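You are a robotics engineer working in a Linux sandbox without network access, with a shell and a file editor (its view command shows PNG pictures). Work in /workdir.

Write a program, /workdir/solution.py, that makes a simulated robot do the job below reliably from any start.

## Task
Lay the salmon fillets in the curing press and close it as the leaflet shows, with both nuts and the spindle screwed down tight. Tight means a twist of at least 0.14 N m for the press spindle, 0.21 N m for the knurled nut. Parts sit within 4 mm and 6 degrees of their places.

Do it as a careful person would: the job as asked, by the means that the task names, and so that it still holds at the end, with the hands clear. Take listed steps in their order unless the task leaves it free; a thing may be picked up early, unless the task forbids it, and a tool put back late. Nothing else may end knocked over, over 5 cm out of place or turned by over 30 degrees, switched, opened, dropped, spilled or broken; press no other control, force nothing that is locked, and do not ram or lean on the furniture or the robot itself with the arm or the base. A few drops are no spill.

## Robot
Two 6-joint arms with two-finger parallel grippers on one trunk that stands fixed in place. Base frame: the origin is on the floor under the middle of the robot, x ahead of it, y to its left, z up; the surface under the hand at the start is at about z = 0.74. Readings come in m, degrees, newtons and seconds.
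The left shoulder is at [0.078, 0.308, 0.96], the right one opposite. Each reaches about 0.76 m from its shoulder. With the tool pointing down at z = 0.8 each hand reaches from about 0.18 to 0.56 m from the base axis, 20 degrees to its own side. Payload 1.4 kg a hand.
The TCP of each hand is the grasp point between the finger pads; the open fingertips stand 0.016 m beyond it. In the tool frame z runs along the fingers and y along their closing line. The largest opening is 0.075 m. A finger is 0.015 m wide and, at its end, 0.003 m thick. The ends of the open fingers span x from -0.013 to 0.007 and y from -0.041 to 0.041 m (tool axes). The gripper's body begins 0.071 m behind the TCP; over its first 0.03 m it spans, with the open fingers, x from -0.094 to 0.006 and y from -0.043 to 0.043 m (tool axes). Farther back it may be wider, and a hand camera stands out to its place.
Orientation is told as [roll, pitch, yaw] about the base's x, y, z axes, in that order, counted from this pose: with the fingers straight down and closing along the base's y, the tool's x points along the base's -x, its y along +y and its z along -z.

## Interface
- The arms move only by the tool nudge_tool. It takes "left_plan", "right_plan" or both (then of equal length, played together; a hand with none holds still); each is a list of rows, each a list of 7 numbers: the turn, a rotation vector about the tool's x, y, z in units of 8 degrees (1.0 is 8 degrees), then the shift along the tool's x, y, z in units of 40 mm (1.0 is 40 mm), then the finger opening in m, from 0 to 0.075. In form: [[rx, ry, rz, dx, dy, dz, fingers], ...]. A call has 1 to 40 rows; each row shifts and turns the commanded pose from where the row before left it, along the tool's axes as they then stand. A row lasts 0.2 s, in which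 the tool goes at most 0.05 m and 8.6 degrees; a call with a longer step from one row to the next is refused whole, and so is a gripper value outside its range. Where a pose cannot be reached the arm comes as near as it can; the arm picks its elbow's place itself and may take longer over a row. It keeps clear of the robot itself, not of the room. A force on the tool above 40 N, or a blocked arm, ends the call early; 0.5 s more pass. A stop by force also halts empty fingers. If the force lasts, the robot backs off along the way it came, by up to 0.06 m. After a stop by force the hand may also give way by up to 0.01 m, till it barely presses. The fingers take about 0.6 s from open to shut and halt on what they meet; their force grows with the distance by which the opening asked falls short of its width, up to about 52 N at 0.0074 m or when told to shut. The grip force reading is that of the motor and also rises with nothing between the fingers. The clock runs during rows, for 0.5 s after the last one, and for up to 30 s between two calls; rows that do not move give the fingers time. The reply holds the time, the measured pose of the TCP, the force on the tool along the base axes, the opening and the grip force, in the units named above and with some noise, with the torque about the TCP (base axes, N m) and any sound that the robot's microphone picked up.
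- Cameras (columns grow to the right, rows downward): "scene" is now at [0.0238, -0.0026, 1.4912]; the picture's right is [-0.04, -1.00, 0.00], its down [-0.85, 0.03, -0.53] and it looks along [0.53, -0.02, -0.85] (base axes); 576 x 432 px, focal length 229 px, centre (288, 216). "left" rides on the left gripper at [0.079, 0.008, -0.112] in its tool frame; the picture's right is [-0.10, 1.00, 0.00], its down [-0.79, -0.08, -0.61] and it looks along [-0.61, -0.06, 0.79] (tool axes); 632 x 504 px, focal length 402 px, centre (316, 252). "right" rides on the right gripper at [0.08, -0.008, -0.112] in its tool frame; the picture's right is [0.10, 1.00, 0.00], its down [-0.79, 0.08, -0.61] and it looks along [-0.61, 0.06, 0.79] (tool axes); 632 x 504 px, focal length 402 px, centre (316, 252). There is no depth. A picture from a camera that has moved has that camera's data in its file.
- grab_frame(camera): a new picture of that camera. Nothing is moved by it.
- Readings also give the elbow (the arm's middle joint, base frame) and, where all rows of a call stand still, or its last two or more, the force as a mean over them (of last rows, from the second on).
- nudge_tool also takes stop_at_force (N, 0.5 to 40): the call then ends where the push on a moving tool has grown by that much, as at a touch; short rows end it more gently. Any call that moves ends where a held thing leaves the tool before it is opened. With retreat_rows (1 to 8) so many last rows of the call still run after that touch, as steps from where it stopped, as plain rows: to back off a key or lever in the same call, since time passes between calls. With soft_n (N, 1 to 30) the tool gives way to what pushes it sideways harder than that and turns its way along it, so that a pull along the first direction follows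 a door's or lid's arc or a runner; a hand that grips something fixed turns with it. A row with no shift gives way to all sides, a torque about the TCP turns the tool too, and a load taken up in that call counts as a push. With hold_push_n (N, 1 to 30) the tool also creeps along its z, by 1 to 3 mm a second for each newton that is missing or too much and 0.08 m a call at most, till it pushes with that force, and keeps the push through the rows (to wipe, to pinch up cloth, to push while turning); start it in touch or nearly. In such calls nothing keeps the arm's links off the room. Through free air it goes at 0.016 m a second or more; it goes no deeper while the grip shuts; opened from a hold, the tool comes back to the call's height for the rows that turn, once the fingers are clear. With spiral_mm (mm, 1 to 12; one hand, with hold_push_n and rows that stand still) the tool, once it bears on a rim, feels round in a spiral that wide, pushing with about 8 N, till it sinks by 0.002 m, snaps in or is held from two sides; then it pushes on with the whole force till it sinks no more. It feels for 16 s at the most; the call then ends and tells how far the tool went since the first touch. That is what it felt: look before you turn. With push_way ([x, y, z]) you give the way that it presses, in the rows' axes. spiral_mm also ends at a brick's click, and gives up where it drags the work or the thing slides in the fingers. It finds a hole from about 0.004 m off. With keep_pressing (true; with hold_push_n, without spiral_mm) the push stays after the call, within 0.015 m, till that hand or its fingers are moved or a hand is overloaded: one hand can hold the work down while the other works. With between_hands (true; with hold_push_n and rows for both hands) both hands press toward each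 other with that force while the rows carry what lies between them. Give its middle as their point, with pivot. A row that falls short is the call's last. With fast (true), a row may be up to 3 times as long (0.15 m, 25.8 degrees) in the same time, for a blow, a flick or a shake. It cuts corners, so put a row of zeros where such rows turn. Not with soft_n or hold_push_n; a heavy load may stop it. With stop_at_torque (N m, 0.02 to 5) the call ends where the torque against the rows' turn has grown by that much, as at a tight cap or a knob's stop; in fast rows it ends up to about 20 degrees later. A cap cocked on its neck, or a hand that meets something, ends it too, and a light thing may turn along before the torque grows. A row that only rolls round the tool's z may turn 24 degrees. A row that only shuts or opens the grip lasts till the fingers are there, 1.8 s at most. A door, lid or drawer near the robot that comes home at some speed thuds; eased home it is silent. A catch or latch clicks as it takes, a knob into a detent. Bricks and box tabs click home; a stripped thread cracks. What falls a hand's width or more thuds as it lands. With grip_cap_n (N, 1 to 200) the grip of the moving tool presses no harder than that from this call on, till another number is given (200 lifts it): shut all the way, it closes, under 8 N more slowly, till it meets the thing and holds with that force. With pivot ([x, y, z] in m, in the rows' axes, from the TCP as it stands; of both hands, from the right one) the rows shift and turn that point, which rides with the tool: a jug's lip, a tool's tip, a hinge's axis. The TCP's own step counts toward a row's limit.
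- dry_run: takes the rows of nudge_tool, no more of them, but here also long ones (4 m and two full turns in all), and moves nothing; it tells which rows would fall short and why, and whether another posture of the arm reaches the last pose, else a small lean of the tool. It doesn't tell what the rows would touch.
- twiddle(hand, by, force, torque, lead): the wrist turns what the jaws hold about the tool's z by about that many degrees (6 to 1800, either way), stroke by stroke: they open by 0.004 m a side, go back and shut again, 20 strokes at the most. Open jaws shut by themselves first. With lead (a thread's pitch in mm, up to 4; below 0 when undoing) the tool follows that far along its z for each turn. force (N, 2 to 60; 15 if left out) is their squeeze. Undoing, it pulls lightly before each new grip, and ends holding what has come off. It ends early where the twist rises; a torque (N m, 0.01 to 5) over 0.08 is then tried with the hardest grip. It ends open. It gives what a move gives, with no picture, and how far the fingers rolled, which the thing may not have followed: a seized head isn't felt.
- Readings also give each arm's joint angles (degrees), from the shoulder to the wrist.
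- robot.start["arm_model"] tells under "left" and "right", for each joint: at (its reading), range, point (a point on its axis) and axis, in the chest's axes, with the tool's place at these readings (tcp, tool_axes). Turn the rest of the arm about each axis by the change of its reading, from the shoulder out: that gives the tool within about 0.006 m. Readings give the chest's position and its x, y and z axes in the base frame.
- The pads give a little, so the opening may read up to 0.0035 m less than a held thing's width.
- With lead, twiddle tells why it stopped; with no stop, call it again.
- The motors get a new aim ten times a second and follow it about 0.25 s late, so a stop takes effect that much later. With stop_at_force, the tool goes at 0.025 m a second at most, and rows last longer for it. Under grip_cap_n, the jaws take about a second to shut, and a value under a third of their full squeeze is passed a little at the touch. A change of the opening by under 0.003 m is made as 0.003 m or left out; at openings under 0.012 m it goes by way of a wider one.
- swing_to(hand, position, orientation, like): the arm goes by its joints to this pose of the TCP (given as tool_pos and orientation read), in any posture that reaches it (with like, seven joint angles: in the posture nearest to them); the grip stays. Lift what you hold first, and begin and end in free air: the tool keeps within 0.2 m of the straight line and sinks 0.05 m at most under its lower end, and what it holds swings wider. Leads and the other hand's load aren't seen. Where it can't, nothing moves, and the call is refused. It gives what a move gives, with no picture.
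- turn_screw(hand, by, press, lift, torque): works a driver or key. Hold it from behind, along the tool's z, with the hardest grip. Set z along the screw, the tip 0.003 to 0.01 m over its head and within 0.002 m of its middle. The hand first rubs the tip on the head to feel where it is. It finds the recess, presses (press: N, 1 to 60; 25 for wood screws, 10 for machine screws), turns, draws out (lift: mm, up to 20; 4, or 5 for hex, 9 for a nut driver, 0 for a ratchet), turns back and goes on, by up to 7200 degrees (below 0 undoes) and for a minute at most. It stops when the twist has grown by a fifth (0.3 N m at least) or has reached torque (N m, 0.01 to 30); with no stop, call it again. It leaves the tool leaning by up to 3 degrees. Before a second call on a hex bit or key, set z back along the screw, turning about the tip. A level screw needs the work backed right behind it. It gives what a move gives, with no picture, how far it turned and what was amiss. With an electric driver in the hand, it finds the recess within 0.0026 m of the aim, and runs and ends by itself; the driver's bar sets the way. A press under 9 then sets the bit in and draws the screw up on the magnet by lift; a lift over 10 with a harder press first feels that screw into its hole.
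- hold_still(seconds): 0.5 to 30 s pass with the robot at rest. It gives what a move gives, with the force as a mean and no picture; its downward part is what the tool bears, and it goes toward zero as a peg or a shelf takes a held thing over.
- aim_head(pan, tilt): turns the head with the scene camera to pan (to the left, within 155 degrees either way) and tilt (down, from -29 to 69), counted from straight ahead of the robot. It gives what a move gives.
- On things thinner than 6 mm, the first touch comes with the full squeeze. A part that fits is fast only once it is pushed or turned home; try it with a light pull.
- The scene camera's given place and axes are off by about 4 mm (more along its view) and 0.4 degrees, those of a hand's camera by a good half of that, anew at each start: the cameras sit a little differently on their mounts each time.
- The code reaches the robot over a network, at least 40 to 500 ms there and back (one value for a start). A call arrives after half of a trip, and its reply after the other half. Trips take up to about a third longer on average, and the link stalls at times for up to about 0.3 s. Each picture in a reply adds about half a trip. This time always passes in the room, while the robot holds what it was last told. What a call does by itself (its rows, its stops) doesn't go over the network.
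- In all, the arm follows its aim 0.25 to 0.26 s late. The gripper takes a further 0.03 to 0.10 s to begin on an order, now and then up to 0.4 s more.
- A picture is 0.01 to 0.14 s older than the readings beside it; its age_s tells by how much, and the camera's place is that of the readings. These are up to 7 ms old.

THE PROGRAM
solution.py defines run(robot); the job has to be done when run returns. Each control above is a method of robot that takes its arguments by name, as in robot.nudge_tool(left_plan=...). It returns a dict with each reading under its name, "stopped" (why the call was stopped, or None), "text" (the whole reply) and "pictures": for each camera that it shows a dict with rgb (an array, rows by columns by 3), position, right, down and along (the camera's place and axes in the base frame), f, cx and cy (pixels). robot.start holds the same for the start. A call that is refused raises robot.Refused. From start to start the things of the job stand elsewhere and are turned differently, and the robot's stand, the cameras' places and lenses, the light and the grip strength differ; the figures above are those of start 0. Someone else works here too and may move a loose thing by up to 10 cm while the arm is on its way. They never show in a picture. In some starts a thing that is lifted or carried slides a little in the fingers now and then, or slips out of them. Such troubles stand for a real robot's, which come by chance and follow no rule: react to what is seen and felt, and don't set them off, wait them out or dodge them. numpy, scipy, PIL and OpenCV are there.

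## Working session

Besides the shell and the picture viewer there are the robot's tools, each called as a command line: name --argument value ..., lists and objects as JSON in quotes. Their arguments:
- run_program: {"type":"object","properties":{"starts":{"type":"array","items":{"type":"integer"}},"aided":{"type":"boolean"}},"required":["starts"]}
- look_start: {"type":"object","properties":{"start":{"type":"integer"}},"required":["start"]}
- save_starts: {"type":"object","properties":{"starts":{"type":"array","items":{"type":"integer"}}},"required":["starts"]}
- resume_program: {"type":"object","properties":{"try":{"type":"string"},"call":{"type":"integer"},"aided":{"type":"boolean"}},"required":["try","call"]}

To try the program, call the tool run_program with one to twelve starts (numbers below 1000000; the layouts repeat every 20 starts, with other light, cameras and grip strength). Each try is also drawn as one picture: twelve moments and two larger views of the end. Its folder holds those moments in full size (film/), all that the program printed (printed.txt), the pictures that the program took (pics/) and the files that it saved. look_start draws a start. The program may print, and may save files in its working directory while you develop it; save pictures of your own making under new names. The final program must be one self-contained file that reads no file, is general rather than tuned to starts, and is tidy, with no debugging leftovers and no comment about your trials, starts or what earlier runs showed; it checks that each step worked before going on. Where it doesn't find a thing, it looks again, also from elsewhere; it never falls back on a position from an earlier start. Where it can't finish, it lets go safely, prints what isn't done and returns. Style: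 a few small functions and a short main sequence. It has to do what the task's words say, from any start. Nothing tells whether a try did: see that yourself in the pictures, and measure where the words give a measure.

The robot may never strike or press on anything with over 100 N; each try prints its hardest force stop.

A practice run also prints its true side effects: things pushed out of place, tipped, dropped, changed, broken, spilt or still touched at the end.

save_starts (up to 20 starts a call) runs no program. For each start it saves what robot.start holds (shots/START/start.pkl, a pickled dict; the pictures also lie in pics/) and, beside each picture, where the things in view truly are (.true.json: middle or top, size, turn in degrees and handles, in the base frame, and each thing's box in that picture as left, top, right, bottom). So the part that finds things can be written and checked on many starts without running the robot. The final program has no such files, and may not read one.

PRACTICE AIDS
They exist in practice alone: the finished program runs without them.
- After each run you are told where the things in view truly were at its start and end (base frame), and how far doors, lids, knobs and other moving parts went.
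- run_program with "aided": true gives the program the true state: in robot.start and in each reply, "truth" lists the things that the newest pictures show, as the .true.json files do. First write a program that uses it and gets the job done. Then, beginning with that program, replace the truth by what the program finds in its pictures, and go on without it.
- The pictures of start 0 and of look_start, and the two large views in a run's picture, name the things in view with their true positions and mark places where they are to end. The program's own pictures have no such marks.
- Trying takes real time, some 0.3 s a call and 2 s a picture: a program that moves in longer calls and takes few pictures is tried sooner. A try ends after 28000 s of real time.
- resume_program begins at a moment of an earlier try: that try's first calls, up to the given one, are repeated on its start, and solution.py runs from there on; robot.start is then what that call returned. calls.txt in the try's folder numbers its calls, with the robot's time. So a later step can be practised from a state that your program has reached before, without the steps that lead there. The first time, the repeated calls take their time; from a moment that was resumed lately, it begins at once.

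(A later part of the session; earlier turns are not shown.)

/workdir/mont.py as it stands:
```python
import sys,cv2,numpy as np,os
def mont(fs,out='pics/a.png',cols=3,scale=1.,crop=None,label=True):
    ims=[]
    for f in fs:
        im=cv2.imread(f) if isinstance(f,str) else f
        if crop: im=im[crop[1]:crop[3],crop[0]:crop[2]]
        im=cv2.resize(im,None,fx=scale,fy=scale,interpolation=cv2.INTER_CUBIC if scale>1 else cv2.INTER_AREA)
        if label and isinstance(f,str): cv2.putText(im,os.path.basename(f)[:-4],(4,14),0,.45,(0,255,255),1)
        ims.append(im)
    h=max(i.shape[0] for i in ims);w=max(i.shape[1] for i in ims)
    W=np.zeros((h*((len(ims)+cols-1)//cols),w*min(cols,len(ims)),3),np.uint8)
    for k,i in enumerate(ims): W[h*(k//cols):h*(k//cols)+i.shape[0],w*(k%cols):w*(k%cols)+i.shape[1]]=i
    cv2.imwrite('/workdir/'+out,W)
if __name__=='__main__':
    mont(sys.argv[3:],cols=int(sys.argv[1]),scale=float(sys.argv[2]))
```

```bash
cd /workdir && cat t18.py lib.py; ls; ls runs; ls runs/015_start0 | head -30; cat runs/015_start0/log.txt | tail -80
```

```text
from lib import *
R=pickle.load(open('surv.pkl','rb'))
def setup(s):
    w,V,C,T=R[s]; arms=[C['left'],C['right']]; arms[0].other,arms[1].other=arms[::-1]
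    for a in arms: a.post=viewpoint(a,apply(w.of(BASE)[0].pose,[0,0,.09]),.43,40,aside=-35*a.side); a.width=OPEN
    w.rim=cv2.convexHull(np.float32(w.grid[:,:2]))
    return w,arms
def seats(w):
    B=w.of(BASE)[0].pose; B=level(B,B[2,3])
    at=lambda x,y,z,t=0: B@shift(x/1000,y/1000,z/1000)@spin('z',t)
    return [(DISH,at(0,0,22.5)),(RACK,at(0,0,25)),(SACHET,at(0,0,33.3,90)),(FILLET,at(46,0,33.3,90)),(FILLET,at(-46,0,33.3,90)),
      (CUCUMBER,at(46,-23,59.3)),(LEMON,at(-46,-23,59.3)),(LEMON,at(46,23,59.3)),(CUCUMBER,at(-46,23,59.3)),(PLATE,at(0,0,69)),(CAP,at(0,0,85)),(BEAM,at(0,0,128.3)),
      (COLLAR,at(-118,0,148.3)),(COLLAR,at(118,0,148.3)),(NUT,at(-118,0,162)),(NUT,at(118,0,162)),(SPINDLE,at(0,0,146))]
def desc(p,t):
    G=p.grip.tool; S=inv(p.grip.site)@G; tilt=np.degrees(np.arctan2(-S[2,0],-S[2,2])); c=apply(G,[0,0,.01])
    return f"{p.arm.name[0]}{p.grip.cost:.1f}/t{tilt:.0f}"+(f"x{c[0]*1000:.0f}" if t.kind.radius>.04 else '')+(f"w{p.grip.width*1000:.0f}" if t.kind is RACK else '')+(f"sk{np.degrees(np.arcsin(S[2,1])):.0f}" if abs(S[2,1])>.01 else '')+(f"sw{np.degrees(np.arcsin(S[0,1])):.0f}" if abs(S[0,1])>.01 else '')
if __name__=='__main__':
  for s in [int(a) for a in sys.argv[1:]] or STARTS:
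    w,arms=setup(s); done=[]; out=[]; t0=time.time()
    print([a.joints(a.post) for a in arms]) if s==0 else 0
    for k,goal in seats(w):
        t=[t for t in w.of(k) if t not in done]
        if not t: continue
        t=t[0]; done.append(t); p=choose(w,arms,t,goal); r=''
        if p is None:
            p=choose(w,arms,t,None); r='R'
        if p is None or r:
          for i in range(3):
            if choose(w,arms,t,goal): out.append('ok'); break
            p=choose(w,arms,t,None)
            if p:
                t.holder=p.arm; t.place=inv(p.grip.tool); p.arm.load=t; p.arm.width=p.grip.width; T=free_spot(w,p.arm); t.holder=p.arm.load=None; t.place=T; out.append(f'[{k.name[-5:]} R{desc(p,t)}->{(T[:2,3]*100).round()}]'); continue
            try: a,c,legs,end=choose_pull(w,arms,t); out.append(f'[{k.name[-5:]} P{a.name[0]} q{a.joints(c)[[2,5]].round()} {[(l[:2]*100).round().tolist() for l in legs]}]'); t.place=end
            except Trouble as e: out.append(f'[{e}]'); break
          t.place=goal; continue
        if 0: out.append(k.name.split()[-1][:4]+':'+(r+desc(p,t) if p else 'NONE'))
        t.place=goal
    print(s,round(time.time()-t0),*out,flush=True)
import os,sys,pickle,json,glob,time
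for f in sorted(glob.glob('/workdir/src/*.py')): exec(compile(open(f).read(),f,'exec'))
np.set_printoptions(precision=3,suppress=True,linewidth=170)
from mont import mont
import base as B_
def pics(run):
    L=[e for e in pickle.load(open(f'{run}/log.pkl','rb')) if e['kind']=='pic']
    for e in L: e['cam']['rgb']=cv2.imread(f"{run}/{e['file']}")[...,::-1].copy()
    return L
def truth(L):
    out=[]
    for e in L:
        for t in (e.get('truth') or []):
            if not any(o['name']==t['name'] and np.allclose(o['centre'],t['centre'],atol=.003) for o in out): out.append(t)
    return out
def top(view,z=.748,res=.002,x=(.25,.95),y=(-.65,.65)):
    Y,X=np.meshgrid(np.arange(y[1],y[0],-res),np.arange(x[1],x[0],-res))
    u=view.pixels(apply(inv(view.owner.camera),np.dstack([X,Y,0*X+z]))).astype(np.float32)
    return cv2.remap(view.rgb[...,::-1],u[...,0],u[...,1],cv2.INTER_CUBIC)
def overlay(view,things,S=1,col=(0,255,0),im=None,only=None):
    if im is None: im=cv2.resize(view.rgb[...,::-1],None,fx=S,fy=S,interpolation=cv2.INTER_CUBIC)
    for t in only or things:
        P,D=view.outline(t,things)
        for u in view.pixels(apply(inv(view.owner.camera)@t.pose,P)):
            x,y=np.round((u+.5)*S-.5).astype(int)
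            if 0<=y<im.shape[0] and 0<=x<im.shape[1]: im[y,x]=col
    return im
STARTS=(0,1,2,5,6,9,12,13,14,17)
KINDS={k.name:k for k in list(globals().values()) if isinstance(k,Kind)}
def true_place(t):
    k=KINDS[t['name']]; yaw=t['yaw']+(90 if k in (FILLET,SACHET) else 0)
    if k is SPINDLE: return None
    return shift(*t['centre'][:2],t['centre'][2]-t['size'][2]/2)@spin('z',yaw)
import copyreg
def kind_named(n): return KINDS[n]
copyreg.pickle(Kind,lambda k:(kind_named,(k.name,)))
base.py
build.sh
calib.pkl
dev.py
dims.py
finger.pkl
kin.py
lib.py
main0.py
mont.py
mount.pkl
o1.txt
o2.txt
pics
runs
shots
solution.py
src
src_v1
start0
surv.pkl
t1.py
t10.py
t11.py
t12.py
t13.py
t14.py
t15.py
t16.py
t17.py
t18.py
t19.py
t2.py
t20.py
t3.py
t4.py
t5.py
t6.py
t7.py
t8.py
t9.py
tr.py
vis.py
x1.py
x2.py
x3.py
x4.py
002_start3
003_start3
004_start3
005_start3
006_start23
006_start3
007_start0
007_start1
007_start12
007_start13
007_start14
007_start17
007_start2
007_start5
007_start6
007_start9
008_start14
008_start2
009_start1
009_start14
009_start25
010_start0
010_start3
011_start0
012_start0
013_start0
014_start0
015_start0
015_start5
calls.txt
calls_full.txt
d0011.jpg
d0013.jpg
d0015.jpg
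d0017.jpg
d0019.jpg
d0023.jpg
d0025.jpg
d0027.jpg
d0029.jpg
d0031.jpg
d0035.jpg
d0037.jpg
d0042.jpg
d0044.jpg
d0045.jpg
d0048.jpg
d0049.jpg
d0057.jpg
d0058.jpg
d0066.jpg
d0067.jpg
d0070.jpg
d0071.jpg
d0075.jpg
d0077.jpg
d0081.jpg
film
film.png
[ 11   24.9] look l 0.5s w75.0 | low:
[ 13   29.1] look l 0.3s w75.0 | low:
[ 15   34.5] look l 0.3s w75.0 | low:
[ 17   39.1] look l 0.2s w75.0 | low:
[ 19   41.9] look l 0.2s w75.0 | low:
[ 23   50.0] look r 0.4s w75.0 | low:
[ 25   54.0] look r 0.2s w75.0 | low:
[ 27   59.4] look r 0.3s w75.0 | low:
[ 29   63.0] look r 0.8s w75.0 | low: spindl0.4
[ 31   66.4] look r 0.2s w75.0 | low:
[ 32   68.0] SNAP survey
[ 32   68.0] TAKE dish [405.8 313.4 739.9] left cost 0.3 tilt -0 skew 0 swing 0 open 24 at [ 0.  57.8 24. ]
[ 35   76.7] look l 0.2s w25.0 dish 0.85 err[-1. -1. -1.] tilt 0/0 | low:
[ 37   79.4] look l 0.1s w25.0 dish 0.76 err[-1. -1. -1.] tilt 0/0 | low:
[ 39   82.6] trim [ 1.  -1.9 -0.3]2.2 -> [-1.  -0.6 -0.4]1.4 2 calls
[ 42   85.8] look l 0.2s w2.7 dish 0.60 err[-0. -3.  1.] tilt 1/2 inhand [-6.3 57.4 27.7] | low:
[ 44   92.1] look r 0.2s w75.0 dish 0.68 err[-0.  3. -0.] tilt 2/1 inhand [-2.5 56.9 29.4] | low: sachet0.5
[ 45   92.1] look l 0.5s w2.7 dish 0.80 err[-0.  1.  0.] tilt 2/1 inhand [-3.7 57.2 28.2] | low: plate0.4 nut0.4
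[ 46   94.8] trim [-1.3 -2.4  2.3]5.1 -> [1.1 0.  0.7]1.3 1 calls
[ 48   96.5] look r 0.2s w75.0 dish 0.65 err[-0.  0. -0.] tilt 1/1 inhand [-3.7 57.3 27.8] | low:
[ 49   96.5] look l 0.2s w2.7 dish 0.67 err[-0.  1. -1.] tilt 1/1 inhand [-2.4 57.4 28.2] | low:
[ 55  106.1] trim [-1.2 -0.9 -0.9]1.7 -> [-0.4 -0.8  0.5]1.4 6 calls
[ 57  107.6] look r 0.2s w75.0 dish 0.66 err[-1.  1. -0.] tilt 1/0 inhand [-2.9 57.5 28.5] | low:
[ 58  107.6] look l 0.2s w2.7 dish 0.85 err[-1.  1. -0.] tilt 0/0 inhand [-2.5 57.6 28.3] | low: nut0.5
[ 64  117.3] trim [ 1.6 -0.  -2.2]2.5 -> [-2.   0.5 -0.4]2.5 6 calls
[ 66  119.0] look r 0.2s w75.0 dish 0.74 err[-1. -1. -1.] tilt 1/0 inhand [-2.9 58.  27.9] | low:
[ 67  119.0] look l 0.2s w2.7 dish 0.61 err[-1. -0. -1.] tilt 1/0 inhand [-2.2 57.6 28.6] | low:
[ 70  122.9] look l 0.3s w10.7 dish 0.76 err[-1. -1.  1.] tilt 1/0 | low: plate0.5
[ 71  122.9] look r 1.0s w75.0 dish 0.57 err[-1. -1.  1.] tilt 1/0 | low:
[ 71  122.9] SEATED dish [0.  0.4 2.3] turn -0.1 lean 1.0
[ 72  125.7] SNAP 0 curing dish
[ 72  125.7] TAKE rack [548.3 311.6 739.9] left cost 2.6 tilt 30 skew 0 swing 0 open 54 at [84.2  0.  45. ]
[ 75  135.7] look l 0.2s w53.7 rack 0.88 err[-0.  1. -1.] tilt 0/0 | low:
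[ 77  138.3] look l 0.2s w53.7 rack 0.81 err[-0.  1. -1.] tilt 0/0 | low:
[ 78  140.2] trim [-2.2 -0.7 -1.6]2.5 -> [0.6 0.3 0.4]0.8 1 calls
[ 81  143.8] look l 0.3s w31.2 rack 0.75 err[-0.  1.  1.] tilt 0/0 inhand [91.7 -1.2  1.3] | low:
[ 81  143.8] PRINT drain rack: the drain rack cannot be put in place with this grip
[ 81  143.8] SPOT [440. 300. 740.] 1
[ 82  150.9]    ! nudge_tool stopped in row 28 (left hand): the held thing left the tool; the commanded pose is now the measured one
[ 82  150.9] PRINT drain rack: the left arm was stopped: stopped in row 28 (left hand): the held thing left the tool; the commanded pose is now the measured one
[ 84  154.4] Traceback (most recent call last):
  File "solution.py", line 1534, in run
    try: experiment(SPY)
         ~~~~~~~~~~^^^^^
  File "solution.py", line 1538, in experiment
    steps(begin(robot),11)
    ~~~~~^^^^^^^^^^^^^^^^^
  File "solution.py", line 1516, in steps
    install(cell, task); cell.done = i + 1; snap(cell, f'{i} {task.kind.name}')
    ~~~~~~~^^^^^^^^^^^^
  File "solution.py", line 1423, in install
    thing = cell.locate(task.kind, apply(support.pose, task.seat[:3, 3]))
  File "solution.py", line 1215, in locate
    if (view := next(pictures, None)) is None:
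                ~~~~^^^^^^^^^^^^^^^^
  File "solution.py", line 1208, in views
    yield self.overview()
          ~~~~~~~~~~~~~^^
  File "solution.py", line 1202, in overview
    arm.follow(*route(self.world, arm, arm.home))
    ~~~~~~~~~~^^^^^^^^^^^^^^^^^^^^^^^^^^^^^^^^^^^
  File "solution.py", line 827, in follow
    reply = self.send(aims + aims[-1:] * rest)
  File "solution.py", line 798, in send
    reply = self.robot.nudge_tool(**{f'{self.name}_plan': np.array(rows).tolist()}, **options)
  File "solution.py", line 1453, in call
    r = getattr(s.r, name)(**kw); s.time = r.get('time', s.time); s.truth = r.get('truth') if name == 'grab_frame' else s.truth
           ~~~~~~~~~~~~^^
Refused: row 1 steps farther than a row can; nothing moved

[ 84  154.4] END cpu 16
```

```bash
cd /workdir && cat mont.py; ls runs/005_start3 | head -60; python3 mont.py 2 1.2 runs/005_start3/v000.png runs/005_start3/v002.png runs/005_start3/v004.png runs/005_start3/v006.png; cat shots/0/pics/000_scene.true.json | head -c 3000
```

```text
import sys,cv2,numpy as np,os
def mont(fs,out='pics/a.png',cols=3,scale=1.,crop=None,label=True):
    ims=[]
    for f in fs:
        im=cv2.imread(f) if isinstance(f,str) else f
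        if crop: im=im[crop[1]:crop[3],crop[0]:crop[2]]
        im=cv2.resize(im,None,fx=scale,fy=scale,interpolation=cv2.INTER_CUBIC if scale>1 else cv2.INTER_AREA)
        if label and isinstance(f,str): cv2.putText(im,os.path.basename(f)[:-4],(4,14),0,.45,(0,255,255),1)
        ims.append(im)
    h=max(i.shape[0] for i in ims);w=max(i.shape[1] for i in ims)
    W=np.zeros((h*((len(ims)+cols-1)//cols),w*min(cols,len(ims)),3),np.uint8)
    for k,i in enumerate(ims): W[h*(k//cols):h*(k//cols)+i.shape[0],w*(k%cols):w*(k%cols)+i.shape[1]]=i
    cv2.imwrite('/workdir/'+out,W)
if __name__=='__main__':
    mont(sys.argv[3:],cols=int(sys.argv[1]),scale=float(sys.argv[2]))
calls.txt
film
film.png
log.pkl
pics
printed.txt
solution.py
v000_left_s4.png
v001_left_s5.png
v002_left_s3.png
v003_left_s6.png
v004_left_s4.png
v005_left_s5.png
v006_left_s3.png
v007_left_s6.png
v008_left_dish.png
v009_left_dish.png
v010_left_rack.png
v011_left_rack.png
v012_left_rack.png
v013_left_collar.png
v014_left_base.png
v015_left_post.png
v016_left_post.png
v017_left_nut.png
v018_left_away.png
v019_right_lemon.png
v020_right_fillet.png
v021_right_sachet.png
v022_right_mid.png
v023_right_plate.png
v024_right_plate.png
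v025_right_spindle.png
v026_right_stand.png
v027_right_cap.png
v028_right_beam.png
v029_right_base.png
v030_right_grip.png
v031_left_own.png
v032_right_grip.png
v033_left_own.png
v034_right_grip.png
v035_left_own.png
v036_right_grip.png
v037_left_own.png
v038_right_grip.png
v039_left_own.png
{"time_s": 0.0, "things": [{"name": "press base", "centre": [0.483, 0.052, 0.822], "size": [0.28, 0.15, 0.164], "yaw": -92.0, "tilt": 0, "foot_top_z": [0.74, 0.904], "box": [228, 193, 307, 237]}, {"name": "curing dish", "centre": [0.41, 0.313, 0.758], "size": [0.184, 0.118, 0.036], "yaw": -88.0, "tilt": 0, "foot_top_z": [0.74, 0.776], "box": [164, 219, 223, 256]}, {"name": "drain rack", "centre": [0.551, 0.307, 0.769], "size": [0.172, 0.106, 0.058], "yaw": -94.0, "tilt": 0, "foot_top_z": [0.74, 0.798], "box": [176, 195, 228, 219]}, {"name": "salmon fillet", "centre": [0.419, -0.144, 0.761], "size": [0.049, 0.096, 0.026], "yaw": -96.0, "tilt": 0, "foot_top_z": [0.748, 0.774], "box": [316, 218, 330, 244]}, {"name": "lemon slice", "centre": [0.6, -0.437, 0.745], "size": [0.042, 0.041, 0.01], "yaw": -83.0, "tilt": 0, "foot_top_z": [0.74, 0.75], "box": [384, 187, 393, 196]}, {"name": "cucumber slice", "centre": [0.79, -0.255, 0.745], "size": [0.042, 0.041, 0.01], "yaw": 90.0, "tilt": 0, "foot_top_z": [0.74, 0.75], "box": [332, 156, 342, 164]}, {"name": "salmon fillet", "centre": [0.426, -0.273, 0.761], "size": [0.049, 0.096, 0.026], "yaw": -150.0, "tilt": 0, "foot_top_z": [0.748, 0.774], "box": [344, 216, 372, 239]}, {"name": "lemon slice", "centre": [0.347, -0.438, 0.745], "size": [0.042, 0.041, 0.01], "yaw": 117.0, "tilt": 0, "foot_top_z": [0.74, 0.75], "box": [401, 242, 414, 254]}, {"name": "cucumber slice", "centre": [0.475, -0.418, 0.745], "size": [0.042, 0.041, 0.01], "yaw": 26.0, "tilt":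 0, "foot_top_z": [0.74, 0.75]}, {"name": "juniper sachet", "centre": [0.367, 0.023, 0.749], "size": [0.022, 0.07, 0.018], "yaw": -174.0, "tilt": 0, "foot_top_z": [0.74, 0.758], "box": [267, 242, 287, 251]}, {"name": "press plate", "centre": [0.589, -0.182, 0.753], "size": [0.156, 0.104, 0.026], "yaw": -172.0, "tilt": 0, "foot_top_z": [0.74, 0.766], "box": [310, 179, 341, 213]}, {"name": "press beam", "centre": [0.637, 0.065, 0.75], "size": [0.272, 0.038, 0.02], "yaw": -92.0, "tilt": 0, "foot_top_z": [0.74, 0.76], "box": [232, 182, 299, 192]}, {"name": "collar", "centre": [0.554, 0.467, 0.744], "size": [0.028, 0.028, 0.009], "yaw": 6.0, "tilt": 0, "foot_top_z": [0.74, 0.749], "box": [159, 204, 167, 211]}, {"name": "collar", "centre": [0.649, 0.298, 0.744], "size": [0.028, 0.028, 0.009], "yaw": -110.0, "tilt": 0, "foot_top_z": [0.74, 0.749], "box": [206, 184, 214, 190]}, {"name": "press spindle", "centre": [0.728, -0.151, 0.756], "size": [0.048, 0.047, 0.075], "yaw": -171.0, "tilt": 74, "foot_top_z": [0.723, 0.789], "box": [306, 163, 324, 174]}, {"name": "knurled nut", "centre": [0.362, 0.144, 0.748], "size": [0.03, 0.03, 0.016], "yaw": 136.0, "tilt": 0, "foot_top_z": [0.74, 0.756], "box": [238, 244, 247, 253]}]}[ WARN:0@0.007] global loadsave.cpp:275 findDecoder imread_('runs/005_start3/v000.png'): can't open/read file: check file path/integrity
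Traceback (most recent call last):
  File "/workdir/mont.py", line 15, in <module>
    mont(sys.argv[3:],cols=int(sys.argv[1]),scale=float(sys.argv[2]))
    ~~~~^^^^^^^^^^^^^^^^^^^^^^^^^^^^^^^^^^^^^^^^^^^^^^^^^^^^^^^^^^^^^
  File "/workdir/mont.py", line 7, in mont
    im=cv2.resize(im,None,fx=scale,fy=scale,interpolation=cv2.INTER_CUBIC if scale>1 else cv2.INTER_AREA)
cv2.error: OpenCV(4.12.0) /io/opencv/modules/imgproc/src/resize.cpp:4208: error: (-215:Assertion failed) !ssize.empty() in function 'resize'
```

View /workdir/pics/a.png

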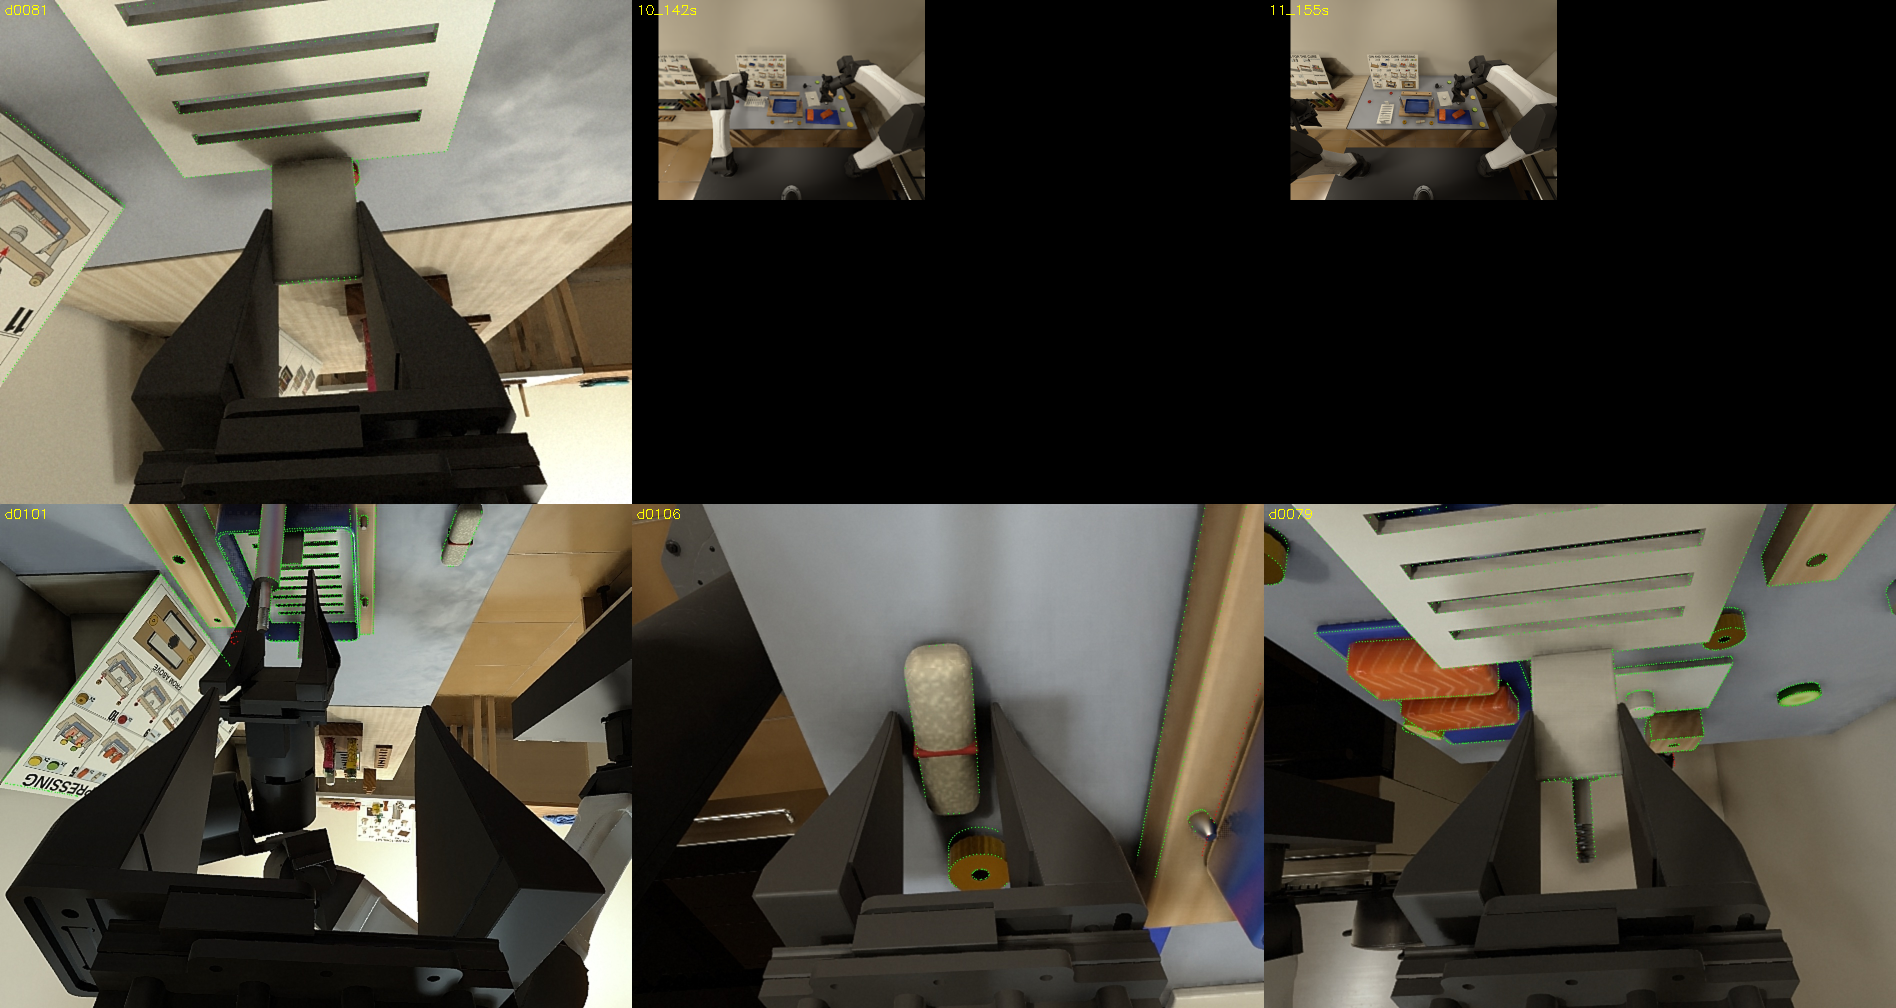

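```bash
cd /workdir && python3 -c "
from mont import mont
import cv2,glob
fs=sorted(glob.glob('runs/005_start3/v00[0-3]*.png'))
mont([cv2.rotate(cv2.imread(f),cv2.ROTATE_180) for f in fs],cols=2,scale=1.4)
"; sed -n 75,90p runs/015_start0/calls_full.txt | cut -c1-700; cat runs/015_start5/log.txt | tail -40 | cut -c1-220
```

```text
38 nudge_tool {'left_plan': 4} 
    time: 81.2 | left_tool_pos: [0.35, 0.3147, 0.7644] | left_orientation: [-0.7, -1.6, -86.2] | left_force: [-2.5, 0.0, 1.8] | left_mean force: [-2.95, 0.82, 1.65] | left_wrist_torque: [-0.05, 0.02, 0.01] | left_width: 0.025 | left_grasp_force: 0.0 | left_joint angles: [4.7, 25.5, 0.0, 128.1, 26.9, 88.3, -81.5] | left_elbow: [0.193, 0.2891, 1.1981] | right_tool_pos: [0.4056, -0.1807, 1.015] | right_orientation: [1.5, -40.5, 71.3] | right_force: [5.3, 0.0, 3.4] | right_mean force: [4.68, -0.15, 1.82] | right_wrist_torque: [-0.11, 0.1, -0.05] | right_width: 0.075 | right_grasp_force: 0.0 | right_joint angles: [8.2, 7.2, 0.0, 92.5, 60.7, 53.8, -57.2] | right_elbow: [0.112, -0.2918, 1.2219] | l
39 nudge_tool {'left_plan': 4} 
    time: 82.6 | left_tool_pos: [0.3496, 0.3159, 0.7648] | left_orientation: [-0.7, -1.6, -86.1] | left_force: [3.4, -0.9, -2.2] | left_mean force: [3.04, -0.15, -1.81] | left_wrist_torque: [-0.02, 0.0, 0.06] | left_width: 0.025 | left_grasp_force: 0.1 | left_joint angles: [4.5, 25.3, 0.0, 128.2, 27.0, 88.3, -81.6] | left_elbow: [0.1919, 0.2901, 1.1992] | right_tool_pos: [0.4056, -0.1807, 1.015] | right_orientation: [1.5, -40.5, 71.3] | right_force: [4.9, -0.5, 3.1] | right_mean force: [4.2, -0.28, 2.01] | right_wrist_torque: [-0.11, 0.06, -0.06] | right_width: 0.075 | right_grasp_force: 0.1 | right_joint angles: [8.2, 7.2, 0.0, 92.5, 60.7, 53.8, -57.2] | right_elbow: [0.112, -0.2918, 1.2219
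40 nudge_tool {'left_plan': 2, 'grip_cap_n': 200} 
    time: 83.9 | left_tool_pos: [0.3491, 0.3162, 0.7647] | left_orientation: [-0.6, -1.6, -86.1] | left_force: [2.9, 0.2, -0.4] | left_mean force: [3.28, -0.26, -0.62] | left_wrist_torque: [-0.07, 0.04, 0.13] | left_width: 0.0027 | left_grasp_force: 53.0 | left_joint angles: [4.5, 25.1, 0.0, 128.4, 26.7, 88.4, -81.7] | left_elbow: [0.1919, 0.2901, 1.1992] | right_tool_pos: [0.4056, -0.1807, 1.015] | right_orientation: [1.5, -40.5, 71.3] | right_force: [4.8, -0.1, 1.3] | right_mean force: [4.31, -0.15, 2.09] | right_wrist_torque: [-0.05, 0.11, -0.05] | right_width: 0.075 | right_grasp_force: 0.0 | right_joint angles: [8.2, 7.2, 0.0, 92.5, 60.7, 53.8, -57.2] | right_elbow: [0.112, -0.2918, 1.2
41 nudge_tool {'left_plan': 6} 
    time: 85.8 | left_tool_pos: [0.3425, 0.3168, 0.7988] | left_orientation: [-1.8, -1.4, -86.2] | left_force: [1.0, 0.5, -5.4] | left_mean force: [0.85, 0.06, -5.13] | left_wrist_torque: [-0.05, 0.12, 0.0] | left_width: 0.0027 | left_grasp_force: 52.4 | left_joint angles: [4.5, 19.0, 0.0, 126.9, 35.7, 88.4, -81.8] | left_elbow: [0.166, 0.2922, 1.2101] | right_tool_pos: [0.4056, -0.1807, 1.015] | right_orientation: [1.5, -40.5, 71.4] | right_force: [4.1, -0.4, 1.5] | right_mean force: [4.74, -0.25, 1.92] | right_wrist_torque: [-0.09, 0.1, -0.09] | right_width: 0.075 | right_grasp_force: 0.2 | right_joint angles: [8.2, 7.2, 0.0, 92.5, 60.7, 53.8, -57.2] | right_elbow: [0.112, -0.2918, 1.2219]
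42 grab_frame {'camera': 'left'} 
    taken
43 nudge_tool {'left_plan': 25} 
    time: 92.1 | left_tool_pos: [0.4248, 0.0592, 0.8149] | left_orientation: [-1.9, -1.0, -87.3] | left_force: [-2.3, 0.7, -0.3] | left_mean force: [-1.51, 0.55, -0.71] | left_wrist_torque: [0.03, 0.18, 0.02] | left_width: 0.0027 | left_grasp_force: 52.0 | left_joint angles: [37.1, 51.1, 0.0, 68.7, 61.0, 88.1, -50.2] | left_elbow: [0.2399, 0.1643, 1.1259] | right_tool_pos: [0.4056, -0.1807, 1.015] | right_orientation: [1.5, -40.5, 71.4] | right_force: [4.0, 0.5, 3.1] | right_mean force: [4.43, -0.15, 1.99] | right_wrist_torque: [-0.08, 0.1, -0.09] | right_width: 0.075 | right_grasp_force: 0.1 | right_joint angles: [8.2, 7.2, 0.0, 92.5, 60.7, 53.7, -57.2] | right_elbow: [0.112, -0.2918, 1.221
44 grab_frame {'camera': 'right'} 
    taken
45 grab_frame {'camera': 'left'} 
    taken
[ 82  142.4] look l 0.3s w31.2 rack 0.75 err[ 0. -0.  0.] tilt 0/0 inhand [ 91.3  -1.  -10.3] | low:
[ 88  151.9] trim [-0.3 -0.8 -0.3]1.1 -> [ 0.6  0.4 -0.7]0.9 6 calls
[ 90  153.8] look r 0.2s w75.0 rack 0.95 err[ 1.  0. -1.] tilt 0/0 inhand [91.2 -1.6 -9.7] | low:
[ 91  153.8] look l 0.3s w31.2 rack 0.75 err[ 1. -0. -0.] tilt 0/0 inhand [ 91.4  -1.  -10.2] | low:
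[ 94  158.9] trim [1.2 1.1 0.2]1.7 -> [ 0.7  0.3 -0.1]1.0 3 calls
[ 96  160.5] look r 0.2s w75.0 rack 0.97 err[ 0.  1. -1.] tilt 0/0 inhand [ 91.2  -0.8 -10.4] | low:
[ 97  160.5] look l 0.3s w31.2 rack 0.76 err[ 0.  0. -0.] tilt 0/0 inhand [ 91.4  -1.  -10.4] | low:
[100  164.2] look l 0.3s w39.1 rack 0.91 err[0. 1. 0.] tilt 0/0 | low:
[101  164.2] look r 0.3s w75.0 rack 0.97 err[ 0.  0. -0.] tilt 0/0 | low: collar0.2
[101  164.2] SEATED rack [0.4 0.8 2.7] turn -0.1 lean 0.2
[102  166.3] SNAP 1 drain rack
[102  166.3] TAKE sachet [329.2  98.8 740.1] left cost 2.6 tilt -0 skew 0 swing 0 open 35 at [0.  0.  9.5]
[104  169.8] look l 0.4s w35.2 sachet 0.92 err[-1.  1.  0.] tilt 0/0 | low: board0.4
[106  172.6] look l 0.2s w35.2 sachet 0.91 err[-1.  1.  0.] tilt 0/0 | low: dish0.1
[109  177.3] look l 0.2s w21.9 sachet 1.00 err[0. 2. 1.] tilt 1/0 inhand [-2.1  0.2 16.7] | low:
[109  177.3] PRINT juniper sachet: the juniper sachet cannot be put in place with this grip
[109  177.3] PRINT juniper sachet: there is no place to set the juniper sachet down
[109  177.3] PRINT juniper sachet: there is no place to set the juniper sachet down
[109  177.3] PRINT juniper sachet: there is no place to set the juniper sachet down
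[109  177.3] PRINT juniper sachet: there is no place to set the juniper sachet down
[109  177.3] PRINT juniper sachet: there is no place to set the juniper sachet down
[109  177.3] PRINT juniper sachet: there is no place to set the juniper sachet down
[109  177.3] PRINT juniper sachet: there is no place to set the juniper sachet down
[109  177.3] PRINT juniper sachet: there is no place to set the juniper sachet down
[109  177.3] PRINT juniper sachet: there is no place to set the juniper sachet down
[109  177.3] Traceback (most recent call last):
  File "solution.py", line 1534, in run
    try: experiment(SPY)
         ~~~~~~~~~~^^^^^
  File "solution.py", line 1538, in experiment
    steps(begin(robot),11)
    ~~~~~^^^^^^^^^^^^^^^^^
  File "solution.py", line 1516, in steps
    install(cell, task); cell.done = i + 1; snap(cell, f'{i} {task.kind.name}')
    ~~~~~~~^^^^^^^^^^^^
  File "solution.py", line 1430, in install
    raise Trouble(f'the {task.kind.name} is not in its place')
<run_path>.Trouble: the juniper sachet is not in its place

[109  177.3] END cpu 27
```

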